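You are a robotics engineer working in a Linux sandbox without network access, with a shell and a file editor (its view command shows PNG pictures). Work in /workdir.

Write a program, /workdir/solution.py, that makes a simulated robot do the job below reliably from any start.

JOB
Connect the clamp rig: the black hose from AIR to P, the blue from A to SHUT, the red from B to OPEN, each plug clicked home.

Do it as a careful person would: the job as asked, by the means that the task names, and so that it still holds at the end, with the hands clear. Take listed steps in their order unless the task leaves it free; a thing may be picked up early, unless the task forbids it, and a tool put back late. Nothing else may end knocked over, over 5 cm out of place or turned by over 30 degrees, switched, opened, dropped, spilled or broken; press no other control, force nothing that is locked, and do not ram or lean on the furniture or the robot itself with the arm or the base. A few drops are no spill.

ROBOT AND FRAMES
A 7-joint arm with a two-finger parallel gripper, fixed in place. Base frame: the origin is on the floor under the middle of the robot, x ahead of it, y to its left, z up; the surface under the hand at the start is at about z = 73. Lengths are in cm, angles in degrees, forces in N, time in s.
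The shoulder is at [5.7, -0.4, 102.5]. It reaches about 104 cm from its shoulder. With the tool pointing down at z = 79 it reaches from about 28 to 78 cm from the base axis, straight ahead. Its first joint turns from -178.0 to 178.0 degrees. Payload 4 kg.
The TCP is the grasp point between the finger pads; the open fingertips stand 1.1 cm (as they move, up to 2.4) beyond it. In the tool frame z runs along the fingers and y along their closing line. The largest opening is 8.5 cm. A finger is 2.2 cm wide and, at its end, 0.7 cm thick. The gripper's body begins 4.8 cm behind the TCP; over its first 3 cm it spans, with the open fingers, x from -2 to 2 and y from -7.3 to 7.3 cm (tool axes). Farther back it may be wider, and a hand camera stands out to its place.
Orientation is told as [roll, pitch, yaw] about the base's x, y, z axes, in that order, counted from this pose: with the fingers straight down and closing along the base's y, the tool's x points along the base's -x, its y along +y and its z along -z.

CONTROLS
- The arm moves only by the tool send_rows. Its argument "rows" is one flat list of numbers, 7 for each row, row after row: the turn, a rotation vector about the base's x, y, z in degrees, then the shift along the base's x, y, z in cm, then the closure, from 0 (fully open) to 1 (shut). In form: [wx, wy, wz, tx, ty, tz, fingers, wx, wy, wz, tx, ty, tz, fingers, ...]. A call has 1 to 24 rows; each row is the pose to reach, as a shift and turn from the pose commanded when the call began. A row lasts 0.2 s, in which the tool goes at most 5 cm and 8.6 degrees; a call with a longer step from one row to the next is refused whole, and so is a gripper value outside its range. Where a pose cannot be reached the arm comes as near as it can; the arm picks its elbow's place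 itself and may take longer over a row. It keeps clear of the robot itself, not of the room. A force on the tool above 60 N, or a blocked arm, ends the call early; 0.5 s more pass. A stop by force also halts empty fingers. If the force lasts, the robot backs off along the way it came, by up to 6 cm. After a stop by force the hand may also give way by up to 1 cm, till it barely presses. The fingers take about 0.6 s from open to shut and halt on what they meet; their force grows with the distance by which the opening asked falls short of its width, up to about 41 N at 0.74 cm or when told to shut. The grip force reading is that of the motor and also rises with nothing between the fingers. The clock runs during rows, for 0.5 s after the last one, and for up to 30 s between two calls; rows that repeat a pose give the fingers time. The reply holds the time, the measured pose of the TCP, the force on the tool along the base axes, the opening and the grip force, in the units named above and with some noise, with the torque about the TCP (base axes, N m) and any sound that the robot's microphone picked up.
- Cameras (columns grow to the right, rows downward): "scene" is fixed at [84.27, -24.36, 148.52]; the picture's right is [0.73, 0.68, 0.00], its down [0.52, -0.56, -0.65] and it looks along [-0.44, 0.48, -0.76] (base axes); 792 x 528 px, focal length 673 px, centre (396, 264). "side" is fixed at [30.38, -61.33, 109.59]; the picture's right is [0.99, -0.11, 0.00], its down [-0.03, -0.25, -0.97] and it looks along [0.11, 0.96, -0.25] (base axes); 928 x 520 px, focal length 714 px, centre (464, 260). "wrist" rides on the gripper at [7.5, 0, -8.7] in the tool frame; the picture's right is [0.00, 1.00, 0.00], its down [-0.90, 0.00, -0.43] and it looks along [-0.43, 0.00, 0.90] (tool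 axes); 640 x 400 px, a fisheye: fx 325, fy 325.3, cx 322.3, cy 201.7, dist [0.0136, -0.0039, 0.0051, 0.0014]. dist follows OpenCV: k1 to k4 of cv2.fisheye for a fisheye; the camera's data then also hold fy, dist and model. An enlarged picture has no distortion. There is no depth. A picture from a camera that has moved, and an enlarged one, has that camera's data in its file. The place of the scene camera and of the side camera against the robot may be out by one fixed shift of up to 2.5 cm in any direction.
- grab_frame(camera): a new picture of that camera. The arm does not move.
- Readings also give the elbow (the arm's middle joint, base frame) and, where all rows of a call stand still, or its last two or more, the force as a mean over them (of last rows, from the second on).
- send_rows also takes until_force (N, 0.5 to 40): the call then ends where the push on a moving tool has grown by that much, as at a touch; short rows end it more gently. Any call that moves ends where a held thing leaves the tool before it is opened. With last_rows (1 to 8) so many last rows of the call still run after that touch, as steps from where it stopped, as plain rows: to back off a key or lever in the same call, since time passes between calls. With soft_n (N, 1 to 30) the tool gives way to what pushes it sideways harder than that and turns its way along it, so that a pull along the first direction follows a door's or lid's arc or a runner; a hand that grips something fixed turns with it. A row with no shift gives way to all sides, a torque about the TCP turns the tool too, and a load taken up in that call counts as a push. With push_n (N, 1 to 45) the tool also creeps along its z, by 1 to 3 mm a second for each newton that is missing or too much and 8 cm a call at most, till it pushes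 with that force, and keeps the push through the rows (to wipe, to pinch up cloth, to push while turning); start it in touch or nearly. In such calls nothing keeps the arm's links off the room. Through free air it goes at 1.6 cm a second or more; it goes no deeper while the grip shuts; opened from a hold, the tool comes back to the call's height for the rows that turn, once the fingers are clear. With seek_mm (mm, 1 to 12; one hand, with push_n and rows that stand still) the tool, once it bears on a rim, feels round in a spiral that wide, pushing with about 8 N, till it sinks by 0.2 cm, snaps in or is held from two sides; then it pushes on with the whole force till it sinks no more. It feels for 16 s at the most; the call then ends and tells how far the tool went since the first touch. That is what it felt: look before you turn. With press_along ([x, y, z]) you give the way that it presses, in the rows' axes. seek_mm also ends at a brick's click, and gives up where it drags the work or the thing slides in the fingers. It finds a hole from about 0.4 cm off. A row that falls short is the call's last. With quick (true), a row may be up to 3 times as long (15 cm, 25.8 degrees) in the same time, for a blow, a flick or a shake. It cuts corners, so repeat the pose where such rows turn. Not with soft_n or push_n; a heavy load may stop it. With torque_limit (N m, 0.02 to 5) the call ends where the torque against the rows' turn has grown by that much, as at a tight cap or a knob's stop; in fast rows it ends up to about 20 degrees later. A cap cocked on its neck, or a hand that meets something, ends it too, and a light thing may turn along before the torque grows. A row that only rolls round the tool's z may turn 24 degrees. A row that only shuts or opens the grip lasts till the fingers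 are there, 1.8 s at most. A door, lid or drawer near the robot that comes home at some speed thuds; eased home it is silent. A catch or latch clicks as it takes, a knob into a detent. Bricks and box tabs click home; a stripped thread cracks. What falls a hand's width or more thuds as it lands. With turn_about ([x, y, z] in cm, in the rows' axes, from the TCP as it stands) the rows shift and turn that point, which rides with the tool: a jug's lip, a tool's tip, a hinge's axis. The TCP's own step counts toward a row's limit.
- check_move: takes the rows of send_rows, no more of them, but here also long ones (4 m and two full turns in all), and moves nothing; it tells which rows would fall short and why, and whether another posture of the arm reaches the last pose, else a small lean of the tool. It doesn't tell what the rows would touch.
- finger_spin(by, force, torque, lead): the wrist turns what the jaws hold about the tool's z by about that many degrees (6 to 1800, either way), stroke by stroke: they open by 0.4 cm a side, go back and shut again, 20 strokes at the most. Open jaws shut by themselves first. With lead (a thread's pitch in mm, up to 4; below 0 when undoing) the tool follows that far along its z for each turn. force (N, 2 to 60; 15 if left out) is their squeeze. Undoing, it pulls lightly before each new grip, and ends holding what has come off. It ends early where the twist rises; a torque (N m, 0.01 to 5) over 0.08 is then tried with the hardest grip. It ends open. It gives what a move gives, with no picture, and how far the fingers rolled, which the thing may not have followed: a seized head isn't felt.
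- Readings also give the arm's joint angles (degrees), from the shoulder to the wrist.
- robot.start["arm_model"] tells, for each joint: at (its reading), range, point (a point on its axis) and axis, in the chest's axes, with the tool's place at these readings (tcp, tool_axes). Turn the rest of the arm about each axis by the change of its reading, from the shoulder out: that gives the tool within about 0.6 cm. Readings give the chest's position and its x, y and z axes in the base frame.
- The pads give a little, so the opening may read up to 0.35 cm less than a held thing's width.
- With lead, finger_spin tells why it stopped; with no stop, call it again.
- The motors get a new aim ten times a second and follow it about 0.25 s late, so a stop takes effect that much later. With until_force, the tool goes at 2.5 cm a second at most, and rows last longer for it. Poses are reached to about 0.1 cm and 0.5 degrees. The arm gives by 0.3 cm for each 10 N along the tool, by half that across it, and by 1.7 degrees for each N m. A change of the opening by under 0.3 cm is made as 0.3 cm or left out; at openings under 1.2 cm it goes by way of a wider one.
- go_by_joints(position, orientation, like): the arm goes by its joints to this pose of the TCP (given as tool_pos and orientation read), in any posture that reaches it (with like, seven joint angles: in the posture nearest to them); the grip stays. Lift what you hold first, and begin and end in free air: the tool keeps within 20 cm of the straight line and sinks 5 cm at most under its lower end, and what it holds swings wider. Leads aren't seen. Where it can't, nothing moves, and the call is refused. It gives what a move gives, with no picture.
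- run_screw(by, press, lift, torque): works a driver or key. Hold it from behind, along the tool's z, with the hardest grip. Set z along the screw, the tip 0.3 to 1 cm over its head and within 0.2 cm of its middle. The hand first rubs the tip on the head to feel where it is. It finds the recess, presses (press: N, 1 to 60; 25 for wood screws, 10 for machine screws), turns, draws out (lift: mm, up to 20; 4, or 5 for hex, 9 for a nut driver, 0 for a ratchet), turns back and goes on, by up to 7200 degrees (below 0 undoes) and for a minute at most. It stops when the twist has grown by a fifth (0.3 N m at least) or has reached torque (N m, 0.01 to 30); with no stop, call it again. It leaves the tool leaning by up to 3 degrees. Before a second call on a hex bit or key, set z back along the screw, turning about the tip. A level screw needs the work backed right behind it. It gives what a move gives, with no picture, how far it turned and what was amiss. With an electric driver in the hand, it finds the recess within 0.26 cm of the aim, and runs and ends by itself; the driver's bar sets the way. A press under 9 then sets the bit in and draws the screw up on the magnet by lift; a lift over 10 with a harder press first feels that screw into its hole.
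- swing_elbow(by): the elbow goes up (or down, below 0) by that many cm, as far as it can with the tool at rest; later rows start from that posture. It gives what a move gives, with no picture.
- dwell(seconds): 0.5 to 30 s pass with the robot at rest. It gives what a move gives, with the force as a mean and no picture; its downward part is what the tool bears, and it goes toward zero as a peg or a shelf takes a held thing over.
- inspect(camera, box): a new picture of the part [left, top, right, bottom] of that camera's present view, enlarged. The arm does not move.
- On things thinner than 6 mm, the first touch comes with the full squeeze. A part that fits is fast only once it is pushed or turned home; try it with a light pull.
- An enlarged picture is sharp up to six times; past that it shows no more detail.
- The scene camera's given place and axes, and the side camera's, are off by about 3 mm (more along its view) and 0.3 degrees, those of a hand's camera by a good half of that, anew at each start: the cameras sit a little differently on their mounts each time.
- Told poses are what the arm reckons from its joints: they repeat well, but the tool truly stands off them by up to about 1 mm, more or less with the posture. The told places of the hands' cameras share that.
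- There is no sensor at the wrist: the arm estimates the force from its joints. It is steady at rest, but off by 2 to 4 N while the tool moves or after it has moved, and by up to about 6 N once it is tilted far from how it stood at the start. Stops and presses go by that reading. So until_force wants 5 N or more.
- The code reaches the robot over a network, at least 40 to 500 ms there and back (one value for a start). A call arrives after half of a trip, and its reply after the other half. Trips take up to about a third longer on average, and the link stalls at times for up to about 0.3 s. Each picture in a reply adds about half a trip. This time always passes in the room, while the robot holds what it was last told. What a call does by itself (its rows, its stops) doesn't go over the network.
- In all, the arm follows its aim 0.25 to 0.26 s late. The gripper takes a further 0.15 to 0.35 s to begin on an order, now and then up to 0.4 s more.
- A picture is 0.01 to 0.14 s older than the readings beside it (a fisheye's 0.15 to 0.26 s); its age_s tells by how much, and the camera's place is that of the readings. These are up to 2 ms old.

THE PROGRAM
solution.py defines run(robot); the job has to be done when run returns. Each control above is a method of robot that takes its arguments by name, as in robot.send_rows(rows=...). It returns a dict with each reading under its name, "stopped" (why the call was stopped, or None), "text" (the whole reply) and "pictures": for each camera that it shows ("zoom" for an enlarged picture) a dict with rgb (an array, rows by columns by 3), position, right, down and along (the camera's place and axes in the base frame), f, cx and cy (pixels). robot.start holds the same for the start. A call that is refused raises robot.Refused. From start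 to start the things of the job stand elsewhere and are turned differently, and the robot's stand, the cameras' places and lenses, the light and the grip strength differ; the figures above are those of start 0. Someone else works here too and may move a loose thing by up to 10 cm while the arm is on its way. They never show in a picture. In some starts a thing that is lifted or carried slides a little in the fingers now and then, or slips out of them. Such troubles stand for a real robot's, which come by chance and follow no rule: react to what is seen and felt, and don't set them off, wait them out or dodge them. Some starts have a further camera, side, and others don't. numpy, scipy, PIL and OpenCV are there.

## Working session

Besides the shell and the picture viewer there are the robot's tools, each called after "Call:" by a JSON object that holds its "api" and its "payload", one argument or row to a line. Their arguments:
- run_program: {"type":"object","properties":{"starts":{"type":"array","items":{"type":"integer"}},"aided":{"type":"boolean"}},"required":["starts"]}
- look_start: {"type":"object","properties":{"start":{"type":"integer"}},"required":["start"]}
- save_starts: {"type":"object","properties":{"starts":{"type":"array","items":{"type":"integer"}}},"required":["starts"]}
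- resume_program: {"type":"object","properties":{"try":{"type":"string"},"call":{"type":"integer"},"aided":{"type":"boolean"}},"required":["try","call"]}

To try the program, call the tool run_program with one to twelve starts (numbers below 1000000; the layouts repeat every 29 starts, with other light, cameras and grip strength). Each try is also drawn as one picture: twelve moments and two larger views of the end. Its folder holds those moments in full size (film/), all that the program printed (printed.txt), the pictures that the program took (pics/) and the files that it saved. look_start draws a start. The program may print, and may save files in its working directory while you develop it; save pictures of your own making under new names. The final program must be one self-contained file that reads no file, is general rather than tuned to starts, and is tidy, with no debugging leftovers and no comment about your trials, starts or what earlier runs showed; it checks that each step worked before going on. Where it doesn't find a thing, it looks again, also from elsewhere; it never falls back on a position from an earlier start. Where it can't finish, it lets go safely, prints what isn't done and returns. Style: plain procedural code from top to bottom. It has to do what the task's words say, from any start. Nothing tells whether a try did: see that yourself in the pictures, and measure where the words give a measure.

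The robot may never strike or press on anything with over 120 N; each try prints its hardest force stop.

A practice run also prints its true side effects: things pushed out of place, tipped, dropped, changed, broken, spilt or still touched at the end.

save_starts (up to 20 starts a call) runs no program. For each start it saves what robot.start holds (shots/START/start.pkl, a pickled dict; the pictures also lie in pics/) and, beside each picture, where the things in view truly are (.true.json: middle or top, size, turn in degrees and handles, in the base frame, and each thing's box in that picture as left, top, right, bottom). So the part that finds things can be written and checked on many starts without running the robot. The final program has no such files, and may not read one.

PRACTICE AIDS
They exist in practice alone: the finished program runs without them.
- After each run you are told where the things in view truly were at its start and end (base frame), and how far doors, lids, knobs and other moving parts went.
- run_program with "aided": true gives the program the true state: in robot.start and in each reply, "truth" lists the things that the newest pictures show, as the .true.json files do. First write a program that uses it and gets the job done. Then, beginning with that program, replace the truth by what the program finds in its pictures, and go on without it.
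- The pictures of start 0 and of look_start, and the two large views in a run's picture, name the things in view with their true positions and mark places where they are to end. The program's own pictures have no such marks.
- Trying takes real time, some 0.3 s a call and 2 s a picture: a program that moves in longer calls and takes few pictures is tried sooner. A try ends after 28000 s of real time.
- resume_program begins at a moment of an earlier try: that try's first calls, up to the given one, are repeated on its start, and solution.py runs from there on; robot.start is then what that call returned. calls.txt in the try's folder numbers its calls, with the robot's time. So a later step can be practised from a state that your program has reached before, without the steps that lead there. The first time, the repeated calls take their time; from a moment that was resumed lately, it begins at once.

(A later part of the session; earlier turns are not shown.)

```bash
cd /workdir && cat src/a_head.py src/d_motion.py src/z_dev.py
```

```text
"""Connect the clamp rig: black hose AIR-P, blue hose A-SHUT, red hose B-OPEN.

For each of the six plugs in turn the robot finds the rig and the plug with its hand camera,
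picks a grasp that also suits the push, looks at how the plug sits in the fingers and where the
socket is, and pushes until it clicks.  It then looks whether all plugs so far are still home.

Lengths are in cm, angles in degrees.  A pose is (position, 3x3 axes).  A plug is
(centre of its body, unit axis towards its tip).
"""
import cv2
import numpy as np
from scipy import ndimage
from scipy.spatial.transform import Rotation

HOSES = [("black", "AIR", "P"), ("blue", "A", "SHUT"), ("red", "B", "OPEN")]
COLOURS = {socket: colour for colour, *ends in HOSES for socket in ends}
PARTNERS = {socket: other for _, *ends in HOSES for socket, other in zip(ends, ends[::-1])}
TABLE_Z = 73.0
UP = np.array([0.0, 0.0, 1.0])
TOOL_DOWN = np.diag([-1.0, 1.0, -1.0])
BEARINGS = np.arange(0, 360, 10.0)

# The rig in its own frame, whose origin lies on the table under the middle of the plate.
SOCKETS = {"AIR": (-9.97, -0.8, 6.0), "P": (-2.65, -5.1, 6.0), "A": (2.15, -5.1, 6.0),
           "SHUT": (-3.85, 5.15, 6.6), "B": (6.95, -5.1, 6.0), "OPEN": (5.15, 5.1, 6.6)}
PLATE = (-13.5, 13.5, -9.5, 9.5, 1.0)
BLOCKS = [(-4.9, 9.15, -6.85, -3.35, 4.5), (9.2, 11.7, -6.7, -3.7, 4.2), (11.7, 14.7, -6.9, -3.5, 4.5),
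          (-12.2, -7.7, -2.6, 8.0, 4.5), (-11.9, -7.9, 3.2, 7.2, 7.3), (-5.25, 6.55, 3.2, 7.1, 5.2),
          (6.6, 10.0, 3.6, 6.6, 4.3), (11.3, 13.3, 3.1, 6.8, 4.6)]

# Turned parts, along their axes.  Faces: (place, radius, radius of what stands out of it, way it faces).
# Rings: (place, radius).  Sides: (from, to, radius).
PLUG_FACES = [(2.5, 0.17, 0.0, 1), (1.3, 0.62, 0.29, 1), (-1.3, 0.59, 0.45, -1), (-2.0, 0.35, 0.3, -1)]
PLUG_RINGS = [(2.36, 0.29), (1.99, 0.29), (1.76, 0.29), (-1.2, 0.68), (-1.91, 0.45)]
PLUG_SIDES = [(2.0, 2.36, 0.29), (1.4, 1.76, 0.29), (-1.91, -1.3, 0.45)]
BODY_SIDE = (-1.2, 1.24, 0.68)
SOCKET_FACES = [(0.0, 0.36, 0.0, 1), (0.0, 0.425, 0.0, 1), (-0.04, 0.73, 0.0, 1)]
SOCKET_RINGS = [(0.0, 0.36), (0.0, 0.425), (-0.04, 0.73)]
SOCKET_SIDES = [(-0.8, -0.07, 0.75)]
PLUG_TIP, PLUG_FRONT, PLUG_FERRULE, PLUG_REAR = 2.5, 1.3, -1.7, -2.0
HOSE_LENGTH, LOOP_WIDTH, LOOP_CURL = 32.0, 6.6, 18.0

# The scores above which the pictures are taken to show a thing.
PLUG_MARK, NEAR_MARK, SEATED_MARK, HELD_MARK = 3.15, 2.6, 1.5, 4.5
RIG_MARK, SOCKET_MARK, WALL_MARK = 0.45, 0.25, 0.12

# The arm, and the hand as boxes (x, |y|, z ranges in the tool's frame); the fingers' y counts from their pads.
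SHOULDER = np.array([6.0, 0.0, 102.5])
UPPER_ARM, FOREARM, WRIST_TO_TCP = 42.07, 31.4, 30.95
FINGER_BOXES = [(-1.1, 1.1, 0, 0.8, 1.5, 2.43), (-1.1, 1.1, 0, 1.3, -1.4, 1.5),
                (-1.4, 1.4, 0, 3.0, -3.4, -1.4), (-2.0, 2.0, 0, 4.2, -5.0, -3.4)]
BODY_BOXES = [(-2.0, 2.0, 0, 6.6, -10.4, -5.0), (-3.75, 3.75, 0, 3.75, -31.0, -10.4),
              (-5.4, -3.1, 0, 1.7, -12.3, -8.3), (3.75, 9.8, 0, 2.2, -12.4, -8.5),
              (3.3, 7.7, 0, 4.3, -16.5, -14.2)]
PAD_CORNER = np.array([-1.1, 0.0, 2.43])
FULL_OPENING, GAP = 8.5, 2.7
TETHER_Z, HIGH_Z, CARRY_Z = TABLE_Z + 17, TABLE_Z + 28, TABLE_Z + 38
HOVER = 5.5
TOO_COSTLY = 13.0
MOST_TRIES = 11


# ---------------------------------------------------------------- geometry

def unit(v):
    return v / (np.linalg.norm(v, axis=-1, keepdims=True) + 1e-12)


def dot(a, b):
    return np.sum(a * b, axis=-1, keepdims=True)


def turn(vector):
    return Rotation.from_rotvec(vector, degrees=True).as_matrix()


def turn_between(axes, other):
    return Rotation.from_matrix(other @ np.swapaxes(axes, -1, -2)).as_rotvec(degrees=True)


def heading(angle):
    angle = np.radians(angle)
    return np.stack([np.cos(angle), np.sin(angle), np.zeros_like(angle)], -1)


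def bearing(v):
    return np.degrees(np.arctan2(v[..., 1], v[..., 0]))


def wrap(angle):
    return (angle + 180) % 360 - 180


def angle_between(a, b):
    return np.degrees(np.arccos(np.clip(dot(unit(a), unit(b))[..., 0], -1, 1)))


def span(a, b):
    """The level distance between two places."""
    return np.linalg.norm(a[..., :2] - b[..., :2], axis=-1)


def at_height(position, z):
    return position * [1, 1, 0] + z * UP


def across(axis):
    """Two unit vectors at right angles to the axis and to each other."""
    first = unit(np.cross(axis, UP if abs(axis[2]) < 0.8 else [1.0, 0, 0]))
    return first, np.cross(axis, first)


def ramp(x, low, high):
    return np.clip((x - low) / (high - low), 0, 1)


def lattice(*steps):
    return np.stack(np.meshgrid(*steps, indexing="ij"), -1)


def on_rig(rig, points):
    """Points of the rig's frame in the base frame; rig is (x, y, z, yaw)."""
    return rig[:3] + np.asarray(points, float) @ turn(rig[3] * UP).T


def maximise(score, spread, rounds=10, count=200):
    """Cross-entropy search round zero.  score rates rows of parameters."""
    rng = np.random.default_rng(0)
    best, mean, shape = np.zeros(len(spread)), np.zeros(len(spread)), np.diag(np.square(spread))
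    for _ in range(rounds):
        tries = np.vstack([best, mean, rng.multivariate_normal(mean, shape, count)])
        marks = score(tries)
        elite = tries[np.argsort(-marks)[:count // 8]]
        best, steps = elite[0], elite - mean
        mean, shape = elite.mean(0), 0.2 * shape + 0.8 * steps.T @ steps / len(elite)
    return best, marks.max()



# ---------------------------------------------------------------- moving and looking

def new_cell(robot):
    """What the program knows: the robot's last reply, its hand camera, the rig and the plugs that are home."""
    cell = {"robot": robot, "reply": robot.start, "closure": 0.0, "lens_shift": np.zeros(3),
            "rig": None, "wall": (UP, np.inf), "seated": set(), "landings": {}, "popped": False, "failed": []}
    position, axes = tool_pose(cell)
    cell["lens"] = view_of(robot.start["pictures"]["wrist"], 30)
    cell["mount"] = (cell["lens"]["eye"] - position) @ axes, cell["lens"]["axes"] @ axes
    return cell


def tool_pose(cell):
    axes = Rotation.from_euler("xyz", cell["reply"]["orientation"], degrees=True).as_matrix()
    return np.array(cell["reply"]["tool_pos"], float), axes @ TOOL_DOWN


def rows_from(start, poses, closure):
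    rows, last = [], np.zeros(3)
    for position, axes in poses:
        short = turn_between(start[1], axes)
        last = min(short, short - 360 * unit(short), key=lambda vector: np.linalg.norm(vector - last))
        rows += [*last, *(position - start[0]), closure]
    return [float(value) for value in rows]


def note(cell, reply):
    """Keep the robot's reply, and whether a plug that the fingers do not hold was heard to pop out."""
    cell["reply"] = reply
    cell["popped"] |= "pop" in reply.get("heard", "") and not has_plug(cell)


def move(cell, poses, step=4.0, rest=1, **limits):
    """Take the tool through the poses in rows of at most this length.  True if nothing stopped it."""
    path = [tool_pose(cell)]
    for pose in poses:
        last = path[-1]
        count = 1 + int(max(np.linalg.norm(pose[0] - last[0]) / step,
                            np.linalg.norm(turn_between(last[1], pose[1])) / min(8.0, 3 * step)))
        path += [blend(last, pose, (k + 1) / count) for k in range(count)]
    path += path[-1:] * rest
    for k in range(0, len(path) - 1, 22):
        rows = rows_from(path[k], path[k + 1:k + 23], cell["closure"])
        note(cell, cell["robot"].send_rows(rows=rows, **limits))
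        if cell["reply"]["stopped"] or "out of reach" in cell["reply"]["text"]:
            return False
    return True


def shift(cell, vector, **options):
    position, axes = tool_pose(cell)
    return move(cell, [(position + vector, axes)], **options)


def set_opening(cell, opening):
    cell["closure"] = 1 - opening / FULL_OPENING
    move(cell, [], rest=3)


def has_something(cell):
    return cell["closure"] == 1 and cell["reply"]["width"] > 0.2


def has_plug(cell):
    return has_something(cell) and abs(cell["reply"]["width"] - 2 * BODY_SIDE[2]) < 0.2


def elbow_is_up(cell):
    return cell["reply"]["elbow"][2] > SHOULDER[2]


def in_reach(cell, poses):
    return "every row is in reach" in cell["robot"].check_move(rows=rows_from(tool_pose(cell), poses, 0.0))["text"]


def by_joints(cell, pose, wind):
    """Go by the joints to an upright pose, with the elbow up and the last joint wound as told.  True if it did."""
    angles = Rotation.from_matrix(pose[1] @ TOOL_DOWN).as_euler("xyz", degrees=True)
    like = np.array([bearing(pose[0] - SHOULDER), 20, 0, 80, 0, 80, np.clip(180 - wind, -175, 175)])
    try:
        note(cell, cell["robot"].go_by_joints(position=pose[0].tolist(), orientation=angles.tolist(),
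                                              like=like.tolist()))
    except cell["robot"].Refused:
        return False
    return not cell["reply"]["stopped"]


def rise(cell):
    """Draw the hand back and up, till it is upright and over everything."""
    pose = tool_pose(cell)
    if pose[0][2] < HIGH_Z - 1 or pose[1][2, 2] > -0.99:
        high, near, _ = way_in(pose, -UP)
        if pose[0][2] < TETHER_Z and not move(cell, [near], step=2.0, rest=0):
            shift(cell, 5 * UP, step=2.0)
        if not move(cell, [high]):
            by_joints(cell, high, winding(high))


def travel(cell, pose, wind):
    """Go over everything to a high and upright pose.  True if the tool got there.

    The hand may start close to a wall, so on its first trip it goes part of the way without turning.
    """
    if cell["reply"] is cell["robot"].start:
        position, axes = tool_pose(cell)
        move(cell, [(within_reach(position + 0.4 * (pose[0] - position), 30, 62), axes)], step=3.0)
    rise(cell)
    if by_joints(cell, pose, wind):
        return True
    start = tool_pose(cell)
    arc = wrap(bearing(pose[0] - SHOULDER) - bearing(start[0] - SHOULDER))
    return move(cell, orbit(SHOULDER, start, pose[0], arc, arc)) and by_joints(cell, pose, wind)


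def look(cell, target, radius):
    """A view by the hand's camera, enlarged to show this radius round the target."""
    (position, axes), (place, aim) = tool_pose(cell), cell["mount"]
    lens = dict(cell["lens"], eye=position + axes @ place, axes=aim @ axes.T)
    distance, size = np.linalg.norm(target - lens["eye"]), np.array(lens["rgb"].shape[1::-1])
    half = max(int(lens["focal"][0] * np.arctan(radius / distance)), 54)
    if 2 * half < size[1]:
        middle = project(lens, target).clip(half, size - half).astype(int)
        box = [*(middle - half).tolist(), *(middle + half).tolist()]
        view = view_of(cell["robot"].inspect(camera="wrist", box=box)["pictures"]["zoom"], distance)
    else:
        view = view_of(cell["robot"].grab_frame(camera="wrist")["pictures"]["wrist"], distance)
    axes = view["axes"].T @ aim
    view["tool"] = view["eye"] - axes @ place, axes
    view["eye"] = view["eye"] + axes @ cell["lens_shift"]
    return view


def survey(cell, middle, target, radius, aside):
    """Views of the target from three places high over middle, the outer two this far to either side."""
    out, (normal, distance) = bearing(middle - SHOULDER), cell["wall"]
    places = [within_reach(at_height(middle + ahead * heading(out) + left * heading(out + 90), HIGH_Z), 30, 62)
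              for ahead, left in ((0, -aside), (0.55 * aside, 0), (0, aside))]
    if span(places[2], tool_pose(cell)[0]) < span(places[0], tool_pose(cell)[0]):
        places.reverse()
    views = []
    for place in places:
        pose = place - max(place @ normal + 16 - distance, 0) * normal, upright_tool(out - 180)
        if views:
            move(cell, [pose], rest=2)
        else:
            travel(cell, pose, winding(pose))
            set_opening(cell, FULL_OPENING)
        views.append(look(cell, target, radius))
    return views



# ================= DEV LOGGING (not in the final program)
import time as _time
np.set_printoptions(suppress=True, linewidth=200)
_D = {"calls": 0, "pics": 0, "t": 0, "truth": {}, "all": {}, "cell": None, "cpu": _time.process_time()}
def _desc(pl):
    c, a = pl; return f"{(c+0.25*a).round(2)} y{wrap(bearing(a)-90):.0f} t{angle_between(a,-UP):.0f}"
import pickle as _pickle
def _log(*a):
    with open("log.txt", "a") as f: print(f"[{_D['calls']} p{_D['pics']} {_D['t']:.0f}s]", *a, file=f)
def _case(kind, views, **kw):
    cell = _D["cell"]
    with open("cases.pkl", "ab") as f:
        _pickle.dump(dict(kw, kind=kind, views=[(v["k"], v["scale"], v["eye"].copy(), v["tool"]) for v in views], rig=cell["rig"], seated=set(cell["seated"]), truth=list(_D["all"].values())), f)
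def _true(colour, near):
    ts = [t for t in _D["truth"].get("list", []) if t["name"] == colour + " plug"]
    if not ts: return ""
    t = min(ts, key=lambda t: np.linalg.norm(np.array(t["centre"]) - near))
    return f"| true {t['centre']} y{t.get('yaw')} t{t.get('tilt')}"
class _Proxy:
    def __init__(self, robot): self._r = robot; self.start = robot.start; self.Refused = robot.Refused
    def __getattr__(self, name):
        def call(**kw):
            try: r = getattr(self._r, name)(**kw)
            except self.Refused as e: _log("REFUSED", name, str(e)[:200], kw if name == "go_by_joints" else ""); raise
            _D["calls"] += 1; _D["pics"] += len(r.get("pictures") or {})
            _D["t"] = r.get("time_s", _D["t"])
            if r.get("truth") and r.get("pictures"): _D["truth"]["list"] = r["truth"]; _D["all"][_D["pics"] % 3] = r["truth"]
            if name == "check_move" and "every row is in reach" not in r["text"]: _log("CHECK", r["text"][:260].replace("\n", " "))
            elif name == "go_by_joints":
                if r["stopped"] or abs(np.array(r["joint angles"]) - kw["like"])[[0, 2, 4, 6]].max() > 20: _log("JOINTS", r["stopped"], r["joint angles"], np.rint(kw["like"]))
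            elif name == "send_rows" and (r["stopped"] or "out of reach" in r["text"]):
                _log("STOP", (r["stopped"] or "out of reach")[:90], r["tool_pos"], r["force"], r["joint angles"])
            if kw.get("seek_mm"): _log("  seek", [l for l in r["text"].split("\n") if "tool went" in l], r.get("heard"), r["width"])
            if r.get("heard") and r["heard"] != "snap": _log("HEARD", r["heard"])
            return r
        return call
def _wrap(name, after):
    f = globals()[name]
    def g(*a, **k):
        r = f(*a, **k); after(r, *a, **k); return r
    globals()[name] = g
def _hold(h): return f"{h[0].round(2)} a{np.degrees(np.arctan2(h[1][0],h[1][2])):.1f} s{np.degrees(h[1][1]):.1f}"
def _loc(p):
    rig = _D["cell"]["rig"]; return ((p - rig[:3]) @ turn(rig[3] * UP)).round(1)
def _q(cell): return f"q{np.rint(cell['reply']['joint angles']).astype(int)}"
_marks = []; _INJECT = False
_wrap("take", lambda *a: _D.update(injected=False))
_wrap("look", lambda r, *a: r.update(k=_D["pics"]))
_wrap("guess_plugs", lambda r, v, colour, middle, reach, height, *a: _case("wide", v, colour=colour, middle=middle) if reach > 20 else None)
_wrap("new_cell", lambda r, *a: _D.update(cell=r))
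_wrap("fit_plug", lambda r, *a: (_marks.append(round(float(r[1]), 2)), _D.update(fit=r)))
_wrap("refit_plug", lambda r, v, colour, plug: (_marks.append((round(float(r[1]), 2), round(float(np.linalg.norm(r[0][0] - plug[0])), 2))), _case("near", [v], colour=colour, plug=plug, found=r)))
_wrap("find_wall", lambda r, *a: _log("wall", r and (round(float(bearing(r[0]))), round(float(r[1]), 1))))
_wrap("search_rig", lambda r, v, *a: _D.update(rigmark=(r[0].round(2), round(float(r[1]), 2))))
_wrap("fit_rig", lambda r, *a: _log("fit_rig", r.round(2), [(t["centre"], t["yaw"]) for t in _D["truth"].get("list", []) if "rig" in t["name"]]))
_seen = []
_wrap("measure_rig", lambda r, c, *a: _log("measure", c["rig"].round(2), c["lens_shift"].round(2)))
_f0 = shows_seated
def shows_seated(cell, views, socket):
    colour, expected = COLOURS[socket], seated_plug(cell["rig"], socket)
    _case("seated", views, socket=socket); r = _f0(cell, views, socket); off, mark = _D["seat"]
    _seen.append(f"{socket} {mark:.1f} z{off[2]:.2f} xy{np.hypot(*off[:2]):.2f}{'' if r else ' NO'};"); return r
_wrap("fit_seated", lambda r, *a: _D.update(seat=r))
def _rig(r, cell): _log("check_rig", _D.get("rigmark"), *sorted(_seen)); _seen.clear()
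_wrap("check_rig", _rig)
def _found(r, views, colour, *a):
    _case("find", views, colour=colour, args=a, found=r)
    _log("find", colour, sorted(_marks[-12:])[::-1][:6], *[f"\n      {_desc(p)} loc{_loc(p[0])} {_true(colour, p[0])}" for p in r]); _marks.clear()
_wrap("find_plugs", _found)
def _take(r, cell, colour, o):
    rig = cell["rig"]
    _log("take", r, f"cost {o['cost']:.1f} {_hold(o['hold'])} side{(o['side'] @ turn(rig[3]*UP)).round(1)} L{wrap(o['lean']-rig[3]):.0f} w{o.get('wind',0):.0f} spin{o.get('spin',0):.0f} arc{o.get('arc',0):.0f} land{wrap(o.get('landing',0)-rig[3]):.0f}",
         "near", _marks[-1:], "width", cell["reply"]["width"], cell["reply"]["finger_force"], _q(cell), _true(colour, o["plug"][0])); _marks.clear()
_wrap("take", _take)
def _held(r, view, colour, e):
    _case("held", [view], colour=colour, expected=e, found=r)
    p, R = view["tool"]; q = (p + R @ r[0][0], R @ r[0][1]); _log("  held", _hold(r[0]), f"m{r[1]:.1f}", _desc(q), _true(colour, q[0]))
_wrap("fit_held", _held)
_wrap("fit_socket", lambda r, v, top: _case("socket", v, top=top, found=r) or _log("  socket", r[0].round(2), (r[0] - top).round(2), "loc", ((r[0] - _D["cell"]["rig"][:3]) @ turn(_D["cell"]["rig"][3] * UP)).round(2), f"m{r[1]:.2f}"))
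_f1 = push_home
def push_home(cell, mouth):
    tr = []; f = globals()["move"]
    def m(c, *a, **k):
        r = f(c, *a, **k); tr.append((round(float(mouth[0][2] - c["reply"]["tool_pos"][2]), 2), c["reply"]["force"][2])); return r
    if _INJECT and not _D.get("injected"):
        _D["injected"] = True; _D["n"] = _D.get("n", 0) + 1; off = (0.25 + 0.05 * (_D["n"] % 4)) * heading(137.0 * _D["n"] + 10 * cell["rig"][3])
        mouth = (mouth[0] + off, mouth[1]); move(cell, [(mouth[0] + 0.6 * UP, mouth[1])], step=0.6, rest=2); _log("  INJECT", off.round(2))
    f0 = cell["reply"]["force"]; globals()["move"] = m; r = _f1(cell, mouth); globals()["move"] = f
    _log("  push", r, f0, tr, cell["reply"]["force"], _q(cell)); return r
_wrap("easiest_lean", lambda r, c, s, h, lean, *a: _log("  line_up", r, "from", lean) if r != lean else None)
_wrap("put_down", lambda r, *a: _log("put_down"))
_wrap("relocate", lambda r, *a: _log("relocate"))
_wrap("connect", lambda r, cell, socket, *a: _log("== connect", socket, socket in cell["seated"], f"cpu {_time.process_time()-_D['cpu']:.0f}"))
_wrap("reseat", lambda r, cell, socket: _log("== reseat", socket, cell["popped"]))
_RESEAT = False
if _RESEAT:
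    _f2 = connect; _done = set()
    def connect(cell, socket):
        if seated_ends(cell, socket) and socket not in _done: _done.add(socket); reseat(cell, PARTNERS[socket])
        else: _f2(cell, socket)
_run = run
def run(robot):
    p = _Proxy(robot)
    if robot.start["time_s"] > 0:
        a = p.grab_frame(camera="scene"); b = p.grab_frame(camera="wrist")
        p.start = dict(p.dwell(seconds=0.5), pictures={"scene": a["pictures"]["scene"], "wrist": b["pictures"]["wrist"]})
        _wrap("new_cell", lambda r, *a: r.update(seated=set(COLOURS), landings=dict.fromkeys(COLOURS, 45.0)))
    _run(p)
```

```bash
cd /workdir && cat src/e_job.py; cat t70.py; cat t72.py; cat t67.py; cat dev.py
```

```text
# ---------------------------------------------------------------- finding things

def rig_guesses(cell):
    """Places where the rig may be: where it was, then where the cameras show it with the arm here and there."""
    if cell["rig"] is not None:
        yield cell["rig"]
    for direction in (0, -45, 45, -90, 90):
        under = at_height(tool_pose(cell)[0], TABLE_Z)
        for camera in ("scene", "wrist"):
            picture = cell["robot"].grab_frame(camera=camera)["pictures"][camera]
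            view = view_of(picture, 0.85 * np.linalg.norm(picture["position"] - under))
            rig, mark = search_rig([view], SHOULDER, 75)
            if mark > RIG_MARK and 25 < span(rig, SHOULDER) < 80:
                yield rig
        travel(cell, (at_height(SHOULDER + 32 * heading(direction), HIGH_Z), upright_tool(direction - 180)), 180)


def measure_rig(cell, rig):
    """Fix the rig's pose, and how far the hand's camera is off its told place, by views with the hand turned."""
    place, terms, seen = within_reach(at_height(rig[:3], HIGH_Z), 30, 62), [], []
    for spin in (-110, 0, 110):
        move(cell, [(place, upright_tool(bearing(place - SHOULDER) - 180 + spin))], rest=2)
        view = look(cell, rig[:3] + 5 * UP, 13)
        terms.append(np.hstack([np.eye(3, 2), -view["tool"][1]]))
        seen.append(at_height(fit_rig([view], rig)[:3], rig[2] - TABLE_Z))
    x, y, *offset = np.linalg.lstsq(np.vstack(terms), np.hstack(seen), rcond=0.1)[0]
    cell["rig"] = np.array([x, y, TABLE_Z, rig[3]])
    cell["lens_shift"] += offset


def check_rig(cell):
    """Find the rig and see that the seated plugs are still there.  False if there is no rig."""
    for guess in rig_guesses(cell):
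        middle = at_height(guess[:3], TABLE_Z + 5)
        views = survey(cell, middle, middle, 13, 16)
        rig, mark = search_rig(views, middle, 12)
        if mark < RIG_MARK:
            continue
        if cell["rig"] is None or span(rig, cell["rig"]) > 0.6 or abs(wrap(rig[3] - cell["rig"][3])) > 3:
            measure_rig(cell, fit_rig(views, np.array([rig[0], rig[1], TABLE_Z, rig[3]])))
        doubtful = {socket for socket in cell["seated"] if not shows_seated(cell, views, socket)}
        if doubtful:
            views += survey(cell, middle - 5 * heading(bearing(middle - SHOULDER)), middle, 13, 23)
            cell["seated"] -= {socket for socket in doubtful if not shows_seated(cell, views, socket)}
        cell["popped"] = False
        return True
    return False


def shows_seated(cell, views, socket):
    """Whether the views show the right plug home in the socket.  After a pop, less doubt is allowed."""
    offset, mark = fit_seated(views, COLOURS[socket], seated_plug(cell["rig"], socket))
    return mark > SEATED_MARK and np.hypot(*offset[:2]) < 0.4 and offset[2] < (0.2 if cell["popped"] else 0.55)


def scene_view(cell):
    """The fixed camera's first picture, with the camera shifted till the rig shows where it is."""
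    picture = cell["robot"].start["pictures"]["scene"]
    view = view_of(picture, np.linalg.norm(picture["position"] - cell["rig"][:3]))
    seen, mark = search_rig([view], cell["rig"], 6)
    if mark > RIG_MARK and np.linalg.norm((cell["rig"] - seen)[:3]) < 4:
        view["eye"] += (cell["rig"] - seen)[:3]
    return view


def plug_guesses(cell, colour, known):
    """Places where a free plug may be: by its hose's seated end, where wide pictures show the like, on the rig."""
    middle, reach = (at_height(known[0][0], TABLE_Z + 3), HOSE_LENGTH) if known else (cell["rig"][:3] + 3 * UP, 64)
    if known:
        yield middle
    for back in (0, 14):
        views, tried = survey(cell, middle - back * heading(bearing(middle - SHOULDER)), middle, 90, 14), []
        for view in views:
            keep_to_table(view, colour, cell["rig"])
        for place, _ in guess_plugs(views, colour, middle, reach, 2.5):
            if len(tried) < 3 and 20 < span(place, SHOULDER) < 80 and all(span(place, old) > 8 for old in tried):
                if span(place, cell["rig"]) > 18:
                    wall = find_wall(views + [scene_view(cell)], place, bearing(place - cell["rig"][:3]))
                    cell["wall"] = wall or cell["wall"]
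                tried.append(place)
                yield place
    yield from middle + 9 * heading(np.arange(0, 360, 90) + 25 * len(cell["failed"]))


def find_free_plugs(cell, socket):
    """The free plugs of the hose that belongs in this socket, and the views that show them."""
    middle, colour, known = cell["rig"][:3], COLOURS[socket], seated_ends(cell, socket)
    for place in plug_guesses(cell, colour, known):
        if span(place, middle) < 18:
            views = survey(cell, place, place, 11, 22)
        else:
            views = survey(cell, place + 10 * heading(bearing(middle - place)), place, 11, 14)
        if plugs := find_plugs(views, colour, place, 12, known):
            return plugs, views
    return [], []


# ---------------------------------------------------------------- handling a plug

def take(cell, colour, option):
    """From high over a plug, go down, close on it and lift it a little.  True if the fingers have it."""
    plug, (_, near, _) = option["plug"], fetch_path(option)
    set_opening(cell, GAP)
    if not move(cell, [near], step=3.0, rest=2):
        return False
    (centre, _), mark = refit_plug(look(cell, plug[0], 4), colour, plug)
    if mark < NEAR_MARK:
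        return False
    pose = holding((centre, plug[1]), option["side"], option["hold"])
    if not move(cell, [blend(tool_pose(cell), pose, 0.8)], step=0.5, rest=0, until_force=12):
        return False
    if not move(cell, [pose], step=0.2, until_force=8):
        if np.linalg.norm(tool_pose(cell)[0] - pose[0]) > 0.5:
            return False
        shift(cell, 0.15 * UP)
    set_opening(cell, 0)
    return has_something(cell) and move(cell, [(pose[0] + 1.5 * UP, pose[1]), near], step=1.5, rest=0)


def let_go(cell):
    set_opening(cell, GAP)
    rise(cell)


def put_down(cell, socket, option):
    """Set the plug down, if the fingers hold it, where it is easy to take again; then let go."""
    position, axes = tool_pose(cell)
    if has_something(cell):
        if anchors := seated_ends(cell, socket):
            costs = landing_costs(cell, PARTNERS[socket]) + abs(wrap(BEARINGS - bearing(position - anchors[0][0]))) / 60
            spot = standing_plug(cell["rig"], PARTNERS[socket], BEARINGS[costs.argmin()])[0] - PLUG_TIP * UP
            lifted, upright = at_height(position, TETHER_Z), upright_tool(twist(axes))
            move(cell, [(lifted, axes), (lifted, upright), (at_height(spot, TETHER_Z), upright)], step=2.0)
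        else:
            spot = resting_place(cell, option["plug"], option["others"])
            if span(spot, position) > 16 or position[2] > TABLE_Z + 12:
                pose = at_height(spot, CARRY_Z), fetch_path(option)[0][1]
                move(cell, [(at_height(position, CARRY_Z), axes)], step=3.0)
                travel(cell, pose, winding(pose))
            else:
                move(cell, [(at_height(position + spot - option["plug"][0], position[2]), axes)], step=1.5)
        (position, axes), (centre, axis) = tool_pose(cell), option["hold"]
        lowest = position[2] + axes[2] @ centre + min(PLUG_TIP * axes[2] @ axis, -BODY_SIDE[2])
        shift(cell, (spot[2] + 3.5 - lowest) * UP, step=2.0)
        shift(cell, -3.2 * UP, step=0.4, until_force=6)
    let_go(cell)


def relocate(cell, socket, plugs, views):
    """Take a plug, or its hose, in whatever way the hand can, and set it down in a better place."""
    options = shifting_options(cell, socket, plugs, views)
    if options:
        option = min(options, key=lambda option: wary_cost(cell, option))
        high = fetch_path(option)[0]
        if not (travel(cell, high, winding(high)) and take(cell, COLOURS[socket], option)):
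            cell["failed"].append(option)
        put_down(cell, socket, option)


def look_at_hold(cell, colour, hold):
    """How the plug now sits in the fingers, or None if it does not."""
    position, axes = tool_pose(cell)
    hold, mark = fit_held(look(cell, position + axes @ (hold[0] + 0.3 * hold[1]), 3), colour, hold)
    return hold if mark > HELD_MARK and has_plug(cell) else None


def easiest_lean(cell, socket, hold, lean):
    """The lean near the planned one that best suits the way in which the plug is held, or None."""
    changes = np.arange(-30, 31, 5.0)
    costs = push_cost(cell, socket, hold, lean + changes, [3]) + abs(changes) / 5
    return lean + changes[costs.argmin()] if costs.min() < TOO_COSTLY else None


def push_home(cell, mouth):
    """Push the plug firmly in from the socket's mouth, feeling round if it is on the rim.  True if it clicks."""
    resting, has_felt, clicked = cell["reply"]["force"][2], False, False
    move(cell, [(mouth[0] - 0.8 * UP, mouth[1])], step=0.25, rest=0, until_force=10)
    for _ in range(20):
        push, depth = cell["reply"]["force"][2] - resting, mouth[0][2] - tool_pose(cell)[0][2]
        clicked |= "snap" in cell["reply"].get("heard", "")
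        firm = 16 if clicked else 28 if depth > 0.5 else 12
        if push > 9 and depth < 0.45 and not has_felt:
            move(cell, [], rest=2, push_n=22, seek_mm=4, press_along=(-UP).tolist())
            has_felt = True
        elif push > firm or depth > 2.2 or not has_plug(cell) or not shift(cell, -0.3 * UP, rest=0):
            break
    for _ in range(2):
        shift(cell, max(cell["reply"]["force"][2] - resting - 3, 0) / 30 * UP)
    return clicked


def line_up(cell, socket, hold, lean):
    """Bring the plug upright over the socket, looking from two heights.  Gives the socket's top and the hold."""
    top = expected = on_rig(cell["rig"], SOCKETS[socket])
    camera_over_tip = PLUG_TIP + (hold[0] - cell["mount"][0]) @ hold[1]
    height, pitch = max(1.1, 4.2 - camera_over_tip), angle_between(hold[1], UP)
    higher = height + np.interp(pitch, [60, 72], [4.4, 1.5])
    if not move(cell, [over_socket(top, higher, lean, hold)], step=1.2, rest=3):
        return None, None
    upper = look(cell, top, 2.5)
    for _ in range(3):
        aim = over_socket(top, height, lean, hold)
        if not move(cell, [aim], step=1.0, rest=3):
            return None, None
        top, mark = fit_socket([upper, look(cell, top, 2.5)], expected)
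        hold = look_at_hold(cell, COLOURS[socket], hold)
        if hold is None or mark < SOCKET_MARK:
            return None, None
        better = over_socket(top, height, lean, hold)
        if np.linalg.norm(better[0] - aim[0]) < 0.6 and np.linalg.norm(turn_between(aim[1], better[1])) < 4:
            break
    return top, hold


def seat(cell, socket, hold, lean):
    """From over the socket, push the plug home; where it will not go, aim nearer or farther.  True if it clicks."""
    for aside in (0, 0.25, -0.25, 0.5, -0.5):
        hold = look_at_hold(cell, COLOURS[socket], hold)
        if hold is None or (lean := easiest_lean(cell, socket, hold, lean)) is None:
            return False
        top, hold = line_up(cell, socket, hold, lean)
        if top is None:
            return False
        top = top + aside * heading(lean)
        if not move(cell, [over_socket(top, 0.6, lean, hold)], step=0.6, rest=2):
            return False
        if push_home(cell, over_socket(top, 0, lean, hold)):
            return True
        shift(cell, 5 * UP, step=0.6, rest=2)
    return False


def get_ready(cell, socket, option):
    """Go high over the plug.  True if the arm can reach all that the option asks for."""
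    (high, near, grasp), delivery = fetch_path(option), delivery_path(cell, socket, option)
    delivery.append((delivery[-1][0] - (HOVER + 1.5) * UP, delivery[-1][1]))
    if seated_ends(cell, socket):
        return travel(cell, high, option["wind"]) and in_reach(cell, [near, grasp, near] + delivery)
    return (travel(cell, delivery[0], winding(delivery[0])) and in_reach(cell, delivery[1:])
            and travel(cell, high, option["wind"]) and in_reach(cell, [near, grasp]))


def deliver(cell, socket, option):
    """Carry the plug that was just taken till it hovers over the socket.  True if it got there."""
    lifted, *way, hover = delivery_path(cell, socket, option)
    if seated_ends(cell, socket):
        way.insert(0, lifted)
    elif not (move(cell, fetch_path(option)[:1], step=3.0) and by_joints(cell, lifted, winding(lifted))):
        return False
    return (has_plug(cell) and move(cell, way, step=3.5) and elbow_is_up(cell)
            and move(cell, [hover], step=2.0, rest=3) and elbow_is_up(cell))


def carry_out(cell, socket, options):
    """Take a plug and push it into the socket by the best option in reach.  False if none is worth trying."""
    while options:
        option = min(options, key=lambda option: wary_cost(cell, option))
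        if wary_cost(cell, option) > TOO_COSTLY:
            break
        cell["failed"].append(option)
        if get_ready(cell, socket, option):
            if (take(cell, COLOURS[socket], option) and deliver(cell, socket, option)
                    and seat(cell, socket, option["hold"], option["lean"])):
                cell["seated"].add(socket)
                cell["landings"][socket] = option["landing"]
                cell["failed"].clear()
                let_go(cell)
            else:
                option["slipped"] = "left the tool" in (cell["reply"]["stopped"] or "")
                put_down(cell, socket, option)
            return True
    cell["failed"] = [option for option in cell["failed"] if np.isnan(option["lean"])]
    return False


def reseat(cell, socket):
    """Draw a plug and push it home again, turned so that the free end of its hose comes to stand elsewhere."""
    landing = cell["landings"][socket]
    plugs = [seated_plug(cell["rig"], socket), standing_plug(cell["rig"], socket, landing)]
    cell["seated"].remove(socket)
    options = [option for option in grasp_options(cell, socket, plugs, []) if option["plug"] is plugs[0]]
    for option in options:
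        option["cost"] += 2 * ramp(abs(wrap(option["landing"] - landing)), 40, 0)
    carry_out(cell, socket, options)
    cell["popped"] |= socket not in cell["seated"]
    cell["seated"].add(socket)


def connect(cell, socket):
    """One try at getting a free plug of the right hose home in the socket."""
    plugs, views = find_free_plugs(cell, socket)
    if not plugs and seated_ends(cell, socket):
        reseat(cell, PARTNERS[socket])
    elif not carry_out(cell, socket, grasp_options(cell, socket, plugs, views)):
        relocate(cell, socket, plugs, views)


# ---------------------------------------------------------------- the job

def run(robot):
    cell = new_cell(robot)
    tries = dict.fromkeys(COLOURS, 0)
    try:
        while check_rig(cell):
            left = [socket for socket in COLOURS if socket not in cell["seated"]]
            if not left or tries[left[0]] == MOST_TRIES:
                break
            socket = left[0]
            tries[socket] += 1
            if tries[socket] % 4 == 0 and seated_ends(cell, socket):
                reseat(cell, PARTNERS[socket])
            else:
                connect(cell, socket)
    except robot.Refused as refusal:
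        print(f"The robot refused a call: {refusal}")
        let_go(cell)
    shift(cell, 8 * UP)
    missing = [f"{colour} plug in {socket}" for socket, colour in COLOURS.items() if socket not in cell["seated"]]
    print("Not done: " + ", ".join(missing) if missing else "All six plugs are clicked home.")
from fk import *
import re
st=pickle.load(open('shots/1/start.pkl','rb'))
def geom(q):
    m=st['arm_model']; C=np.array(st['chest position']); P=np.array(m['point']+[m['tcp']],float); A=np.array(m['axis'],float); T=np.array(m['tool_axes'],float)
    for i in range(7):
        R=turn(unit(A[i])*(q[i]-m['at'][i])); P[i+1:]=(P[i+1:]-P[i])@R.T+P[i]; A[i+1:]=A[i+1:]@R.T
    P=P+C; elbow,tcp=P[3],P[7]; z=unit(A[6]); z=z*np.sign(z@(tcp-P[5]))
    wrist=tcp-WRIST_TO_TCP*z; line=unit(wrist-SHOULDER); L=np.linalg.norm(wrist-SHOULDER)
    foot=(UPPER_ARM**2-FOREARM**2+L*L)/(2*L); rad=np.sqrt(max(UPPER_ARM**2-foot**2,0)); up=unit(UP-(UP@line)*line); side=np.cross(line,up)
    e=elbow-SHOULDER; sw=np.degrees(np.arctan2(e@side,e@up))
    fore=unit(wrist-(SHOULDER+foot*line+rad*up)); inpl=np.cross(side,fore)
    return dict(elbow=elbow,tcp=tcp,sw=sw,bend=np.degrees(np.arctan2(z@inpl,z@fore)),lat=np.degrees(np.arcsin(z@side)),L=L,wrist=wrist)
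if __name__=='__main__':
    for q in ([122.6,59.8,94.6,132.9,-89.6,51.3,31.5],[39.8,27.6,-37.6,130.2,91.3,34.9,-141.6],[52.5,18.8,-4.1,90.5,1.2,70.9,-43.7],[81.7,19.0,19.6,127.0,32.3,13.8,-82.5]): print({k:np.round(v,1) for k,v in geom(q).items()})
    rows=[]
    for d in sorted(glob.glob('runs/0[23]*')):
        if not os.path.exists(d+'/log.txt') or d<'runs/022': continue
        wall=None
        for l in open(d+'/log.txt'):
            m=re.search(r'wall \((\S+), (\S+)\)',l)
            if m: wall=(heading(float(m.group(1))),float(m.group(2)))
            m=re.search(r' q\[([-\d ]+)\]',l)
            if m and wall:
                q=[float(x) for x in m.group(1).split()]; g=geom(q); rows.append((d[5:],'take' if 'take' in l else 'push',q,g,wall[1]-g['elbow']@wall[0]))
    pickle.dump(rows,open('tmp/q.pkl','wb')); print(len(rows))
    B=np.array([(r[3]['bend'],r[3]['lat'],r[3]['sw'],r[4]) for r in rows])
    import matplotlib; matplotlib.use('Agg'); import matplotlib.pyplot as plt
    f,a=plt.subplots(1,2,figsize=(15,7)); s=a[0].scatter(B[:,0],B[:,1],c=B[:,2],cmap='coolwarm',vmin=-60,vmax=60,s=14); f.colorbar(s); a[0].set_xlabel('bend'); a[0].set_ylabel('lat')
    a[1].scatter(B[:,0],B[:,2],c=B[:,1],cmap='coolwarm',s=10); a[1].set_xlabel('bend'); a[1].set_ylabel('swivel'); f.savefig('tmp/a.png')
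    for r in sorted(rows,key=lambda r:r[4])[:15]: print(r[0],r[1],r[2],f"gap {r[4]:.0f} sw {r[3]['sw']:.0f} bend {r[3]['bend']:.0f} lat {r[3]['lat']:.0f}")
from t70 import *
T=[r for f in sorted(glob.glob('runs/055*/sw.pkl')) for r in pickle.load(open(f,'rb'))]
def bl(pose):
    z=pose[1][:,2]; wrist=pose[0]-WRIST_TO_TCP*z; line=unit(wrist-SHOULDER); L=np.linalg.norm(wrist-SHOULDER)
    foot=(UPPER_ARM**2-FOREARM**2+L*L)/(2*L); rad=np.sqrt(max(UPPER_ARM**2-foot**2,0)); up=unit(UP-(UP@line)*line); side=np.cross(line,up)
    fore=unit(wrist-(SHOULDER+foot*line+rad*up)); return -np.degrees(np.arctan2(z@np.cross(side,fore),z@fore)),np.degrees(np.arcsin(z@side)),L
if __name__=='__main__':
    print(len(T)); n=0
    for r in T:
        G=[geom(l[0]) for l in r['log']]; dt=[l[2] for l in r['log']]; r['G']=G
    D=np.array([[l[2] for l in r['log']][1:] for r in T if len(r['log'])==5]); print(np.percentile(D,[5,50,90,95,99],axis=0).round(1))
    for r in sorted(T,key=lambda r:-max(abs(g['sw']+np.interp(-g['bend'],[-40,0,30,80],[1.45,1.0,0.65,0.4])*g['lat']) for g in r['G']))[:45]:
        print(f"r{r['r']:.0f} p{r['pitch']} a{r['a']:.0f}",' | '.join(f"b{-g['bend']:.0f} l{g['lat']:.0f} sw{g['sw']:.0f} q5 {l[0][4]:.0f} q6 {l[0][5]:.0f} {l[2]:.1f}s" for g,l in list(zip(r['G'],r['log']))[1:]),[l[3][:50] for l in r['log'] if l[3]])
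from dev import *
import re
def new_place(cell, plug, others, w, pitch):
    steps = np.arange(-30, 31.0)
    spots = at_height(plug[0], TABLE_Z) + lattice(steps, steps, [0]).reshape(-1, 3)
    lacks = [abs(span(spots, SHOULDER) - 51) - 5, 22 - span(spots, cell["rig"]),
             spots @ cell["wall"][0] + 22 - cell["wall"][1]]
    lacks += [6 - span(spots, centre + ahead * axis) for centre, axis in [plug, *others] for ahead in range(-8, 9, 4)]
    retake = reach_cost(holding((spots, heading(bearing(plug[1]))), UP, pad_hold(pitch, 0.5)), cell["wall"])
    return spots[np.argmin(span(spots, plug[0]) + w*retake + 4 * np.maximum(lacks, 0).sum(0))]
for pat in sys.argv[1].split(','):
  for d in sorted(glob.glob('runs/'+pat)):
    run=d.split('/')[-1]; L=open(d+'/log.txt').read().split('\n')
    if not any('relocate' in l for l in L): continue
    finds=list(cases(run,'find')); k=-1; wall=(UP,np.inf)
    for l in L:
        m=re.search(r'wall \((\S+), (\S+)\)',l)
        if m: wall=(heading(float(m.group(1))),float(m.group(2)))
        if '] find ' in l: k+=1
        if 'relocate' in l:
            c=finds[k]; cell={'rig':c['rig'],'seated':c['seated'],'wall':wall,'failed':[]}
            if len(c['found'])<2: continue
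            socket=[s for s in COLOURS if s not in c['seated']][0]
            out=[]
            for plug in c['found']:
                others=[o for o in c['found'] if o is not plug]; row=[]
                for w in (0,1):
                    spot=new_place(cell,plug,others,w,57); moved=(at_height(spot,73.7),heading(bearing(plug[1])))
                    o=[x['cost'] for x in grasp_options(cell,socket,[moved]+others,[]) if x['plug'] is moved]
                    row.append(f"{(spot-plug[0])[:2].round(0)} {min(o,default=99):.1f}")
                out.append(f"{plug[0][:2].round(0)} b{bearing(plug[1]):.0f}: "+' -> '.join(row))
            print(run,socket,' | '.join(out),flush=True)
import numpy as np,cv2,json,glob,os,sys,time,pickle
from mont import mont
np.set_printoptions(suppress=True,linewidth=160)
src=''.join(open(f).read() for f in sorted(glob.glob('/workdir/src/[a-y]_*.py')))
exec(compile(src,'src','exec'))
import geo
def pic(run,n):
    f=glob.glob(f'/workdir/runs/{run}*/pics/{n:03d}_*.png')[0]; return geo.load(f)
def overlay(p,items,crop=None,up=1):
    v=view_of(p,30); im=cv2.cvtColor(p['rgb'],cv2.COLOR_RGB2BGR)
    im=cv2.resize(im,None,fx=up,fy=up,interpolation=cv2.INTER_CUBIC); allp=[]
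    for model,c,a in items:
        uv=(project(v,edge_points(v,model,c,a)[0])+0.5)*up-0.5; allp.append(uv)
        for q in uv: cv2.circle(im,tuple(np.clip(np.rint(q*4),-9999,99999).astype(int).tolist()),4,(0,255,0),-1,cv2.LINE_AA,2)
    if crop and allp:
        m=np.vstack(allp); m=((m.min(0)+m.max(0))/2).astype(int); im=cv2.getRectSubPix(im,(crop,crop),(float(m[0]),float(m[1])))
    return im
def desc(pl):
    c,a=pl; return f"{(c+0.25*a).round(2)} yaw {wrap(bearing(a)-90):.1f} tilt {angle_between(a,-UP):.1f}"
_s0=pickle.load(open('/workdir/shots/0/start.pkl','rb'))
_R0=Rotation.from_euler('xyz',_s0['orientation'],degrees=True).as_matrix()@TOOL_DOWN
_v0=view_of(_s0['pictures']['wrist'],30); MOUNT=(_R0.T@(_v0['eye']-_s0['tool_pos']),_v0['axes']@_R0)
def tview(p,d=13.5):
    v=view_of(p,d); R=v['axes'].T@MOUNT[1]; v['tool']=(v['eye']-R@MOUNT[0],R); return v
def rundir(run): return sorted(glob.glob(f'/workdir/runs/{run}*'))[0]
def pfile(run,k): return [f for f in sorted(glob.glob(rundir(run)+'/pics/*.png'),key=lambda f:int(f.split('/')[-1].split('_')[0])) if '/000_' not in f][k-1]
def pk(run,k): return geo.load(pfile(run,k))

def cases(pattern,kind):
    for d in sorted(glob.glob(f'/workdir/runs/{pattern}')):
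        if not os.path.exists(d+'/cases.pkl'): continue
        f=open(d+'/cases.pkl','rb'); run=d.split('/')[-1]
        while True:
            try: c=pickle.load(f)
            except EOFError: break
            if c['kind']==kind: c['run']=run; yield c
def rundir(run): return f'/workdir/runs/{run}' if os.path.isdir(f'/workdir/runs/{run}') else sorted(glob.glob(f'/workdir/runs/{run}*'))[0]
def cviews(c):
    out=[]
    for k,scale,eye,tool in c['views']:
        p=pk(c['run'],k); v=view_of(p,p['f']/scale); v['eye']=eye; v['tool']=tool; v['k']=k; out.append(v)
    return out
def ctruth(c,colour):
    ts={}
    for l in c['truth']:
        for t in l:
            if t['name']==colour+' plug' and all(np.linalg.norm(np.array(t['centre'])-k)>0.5 for k in ts): ts[tuple(t['centre'])]=t
    return list(ts.values())
```

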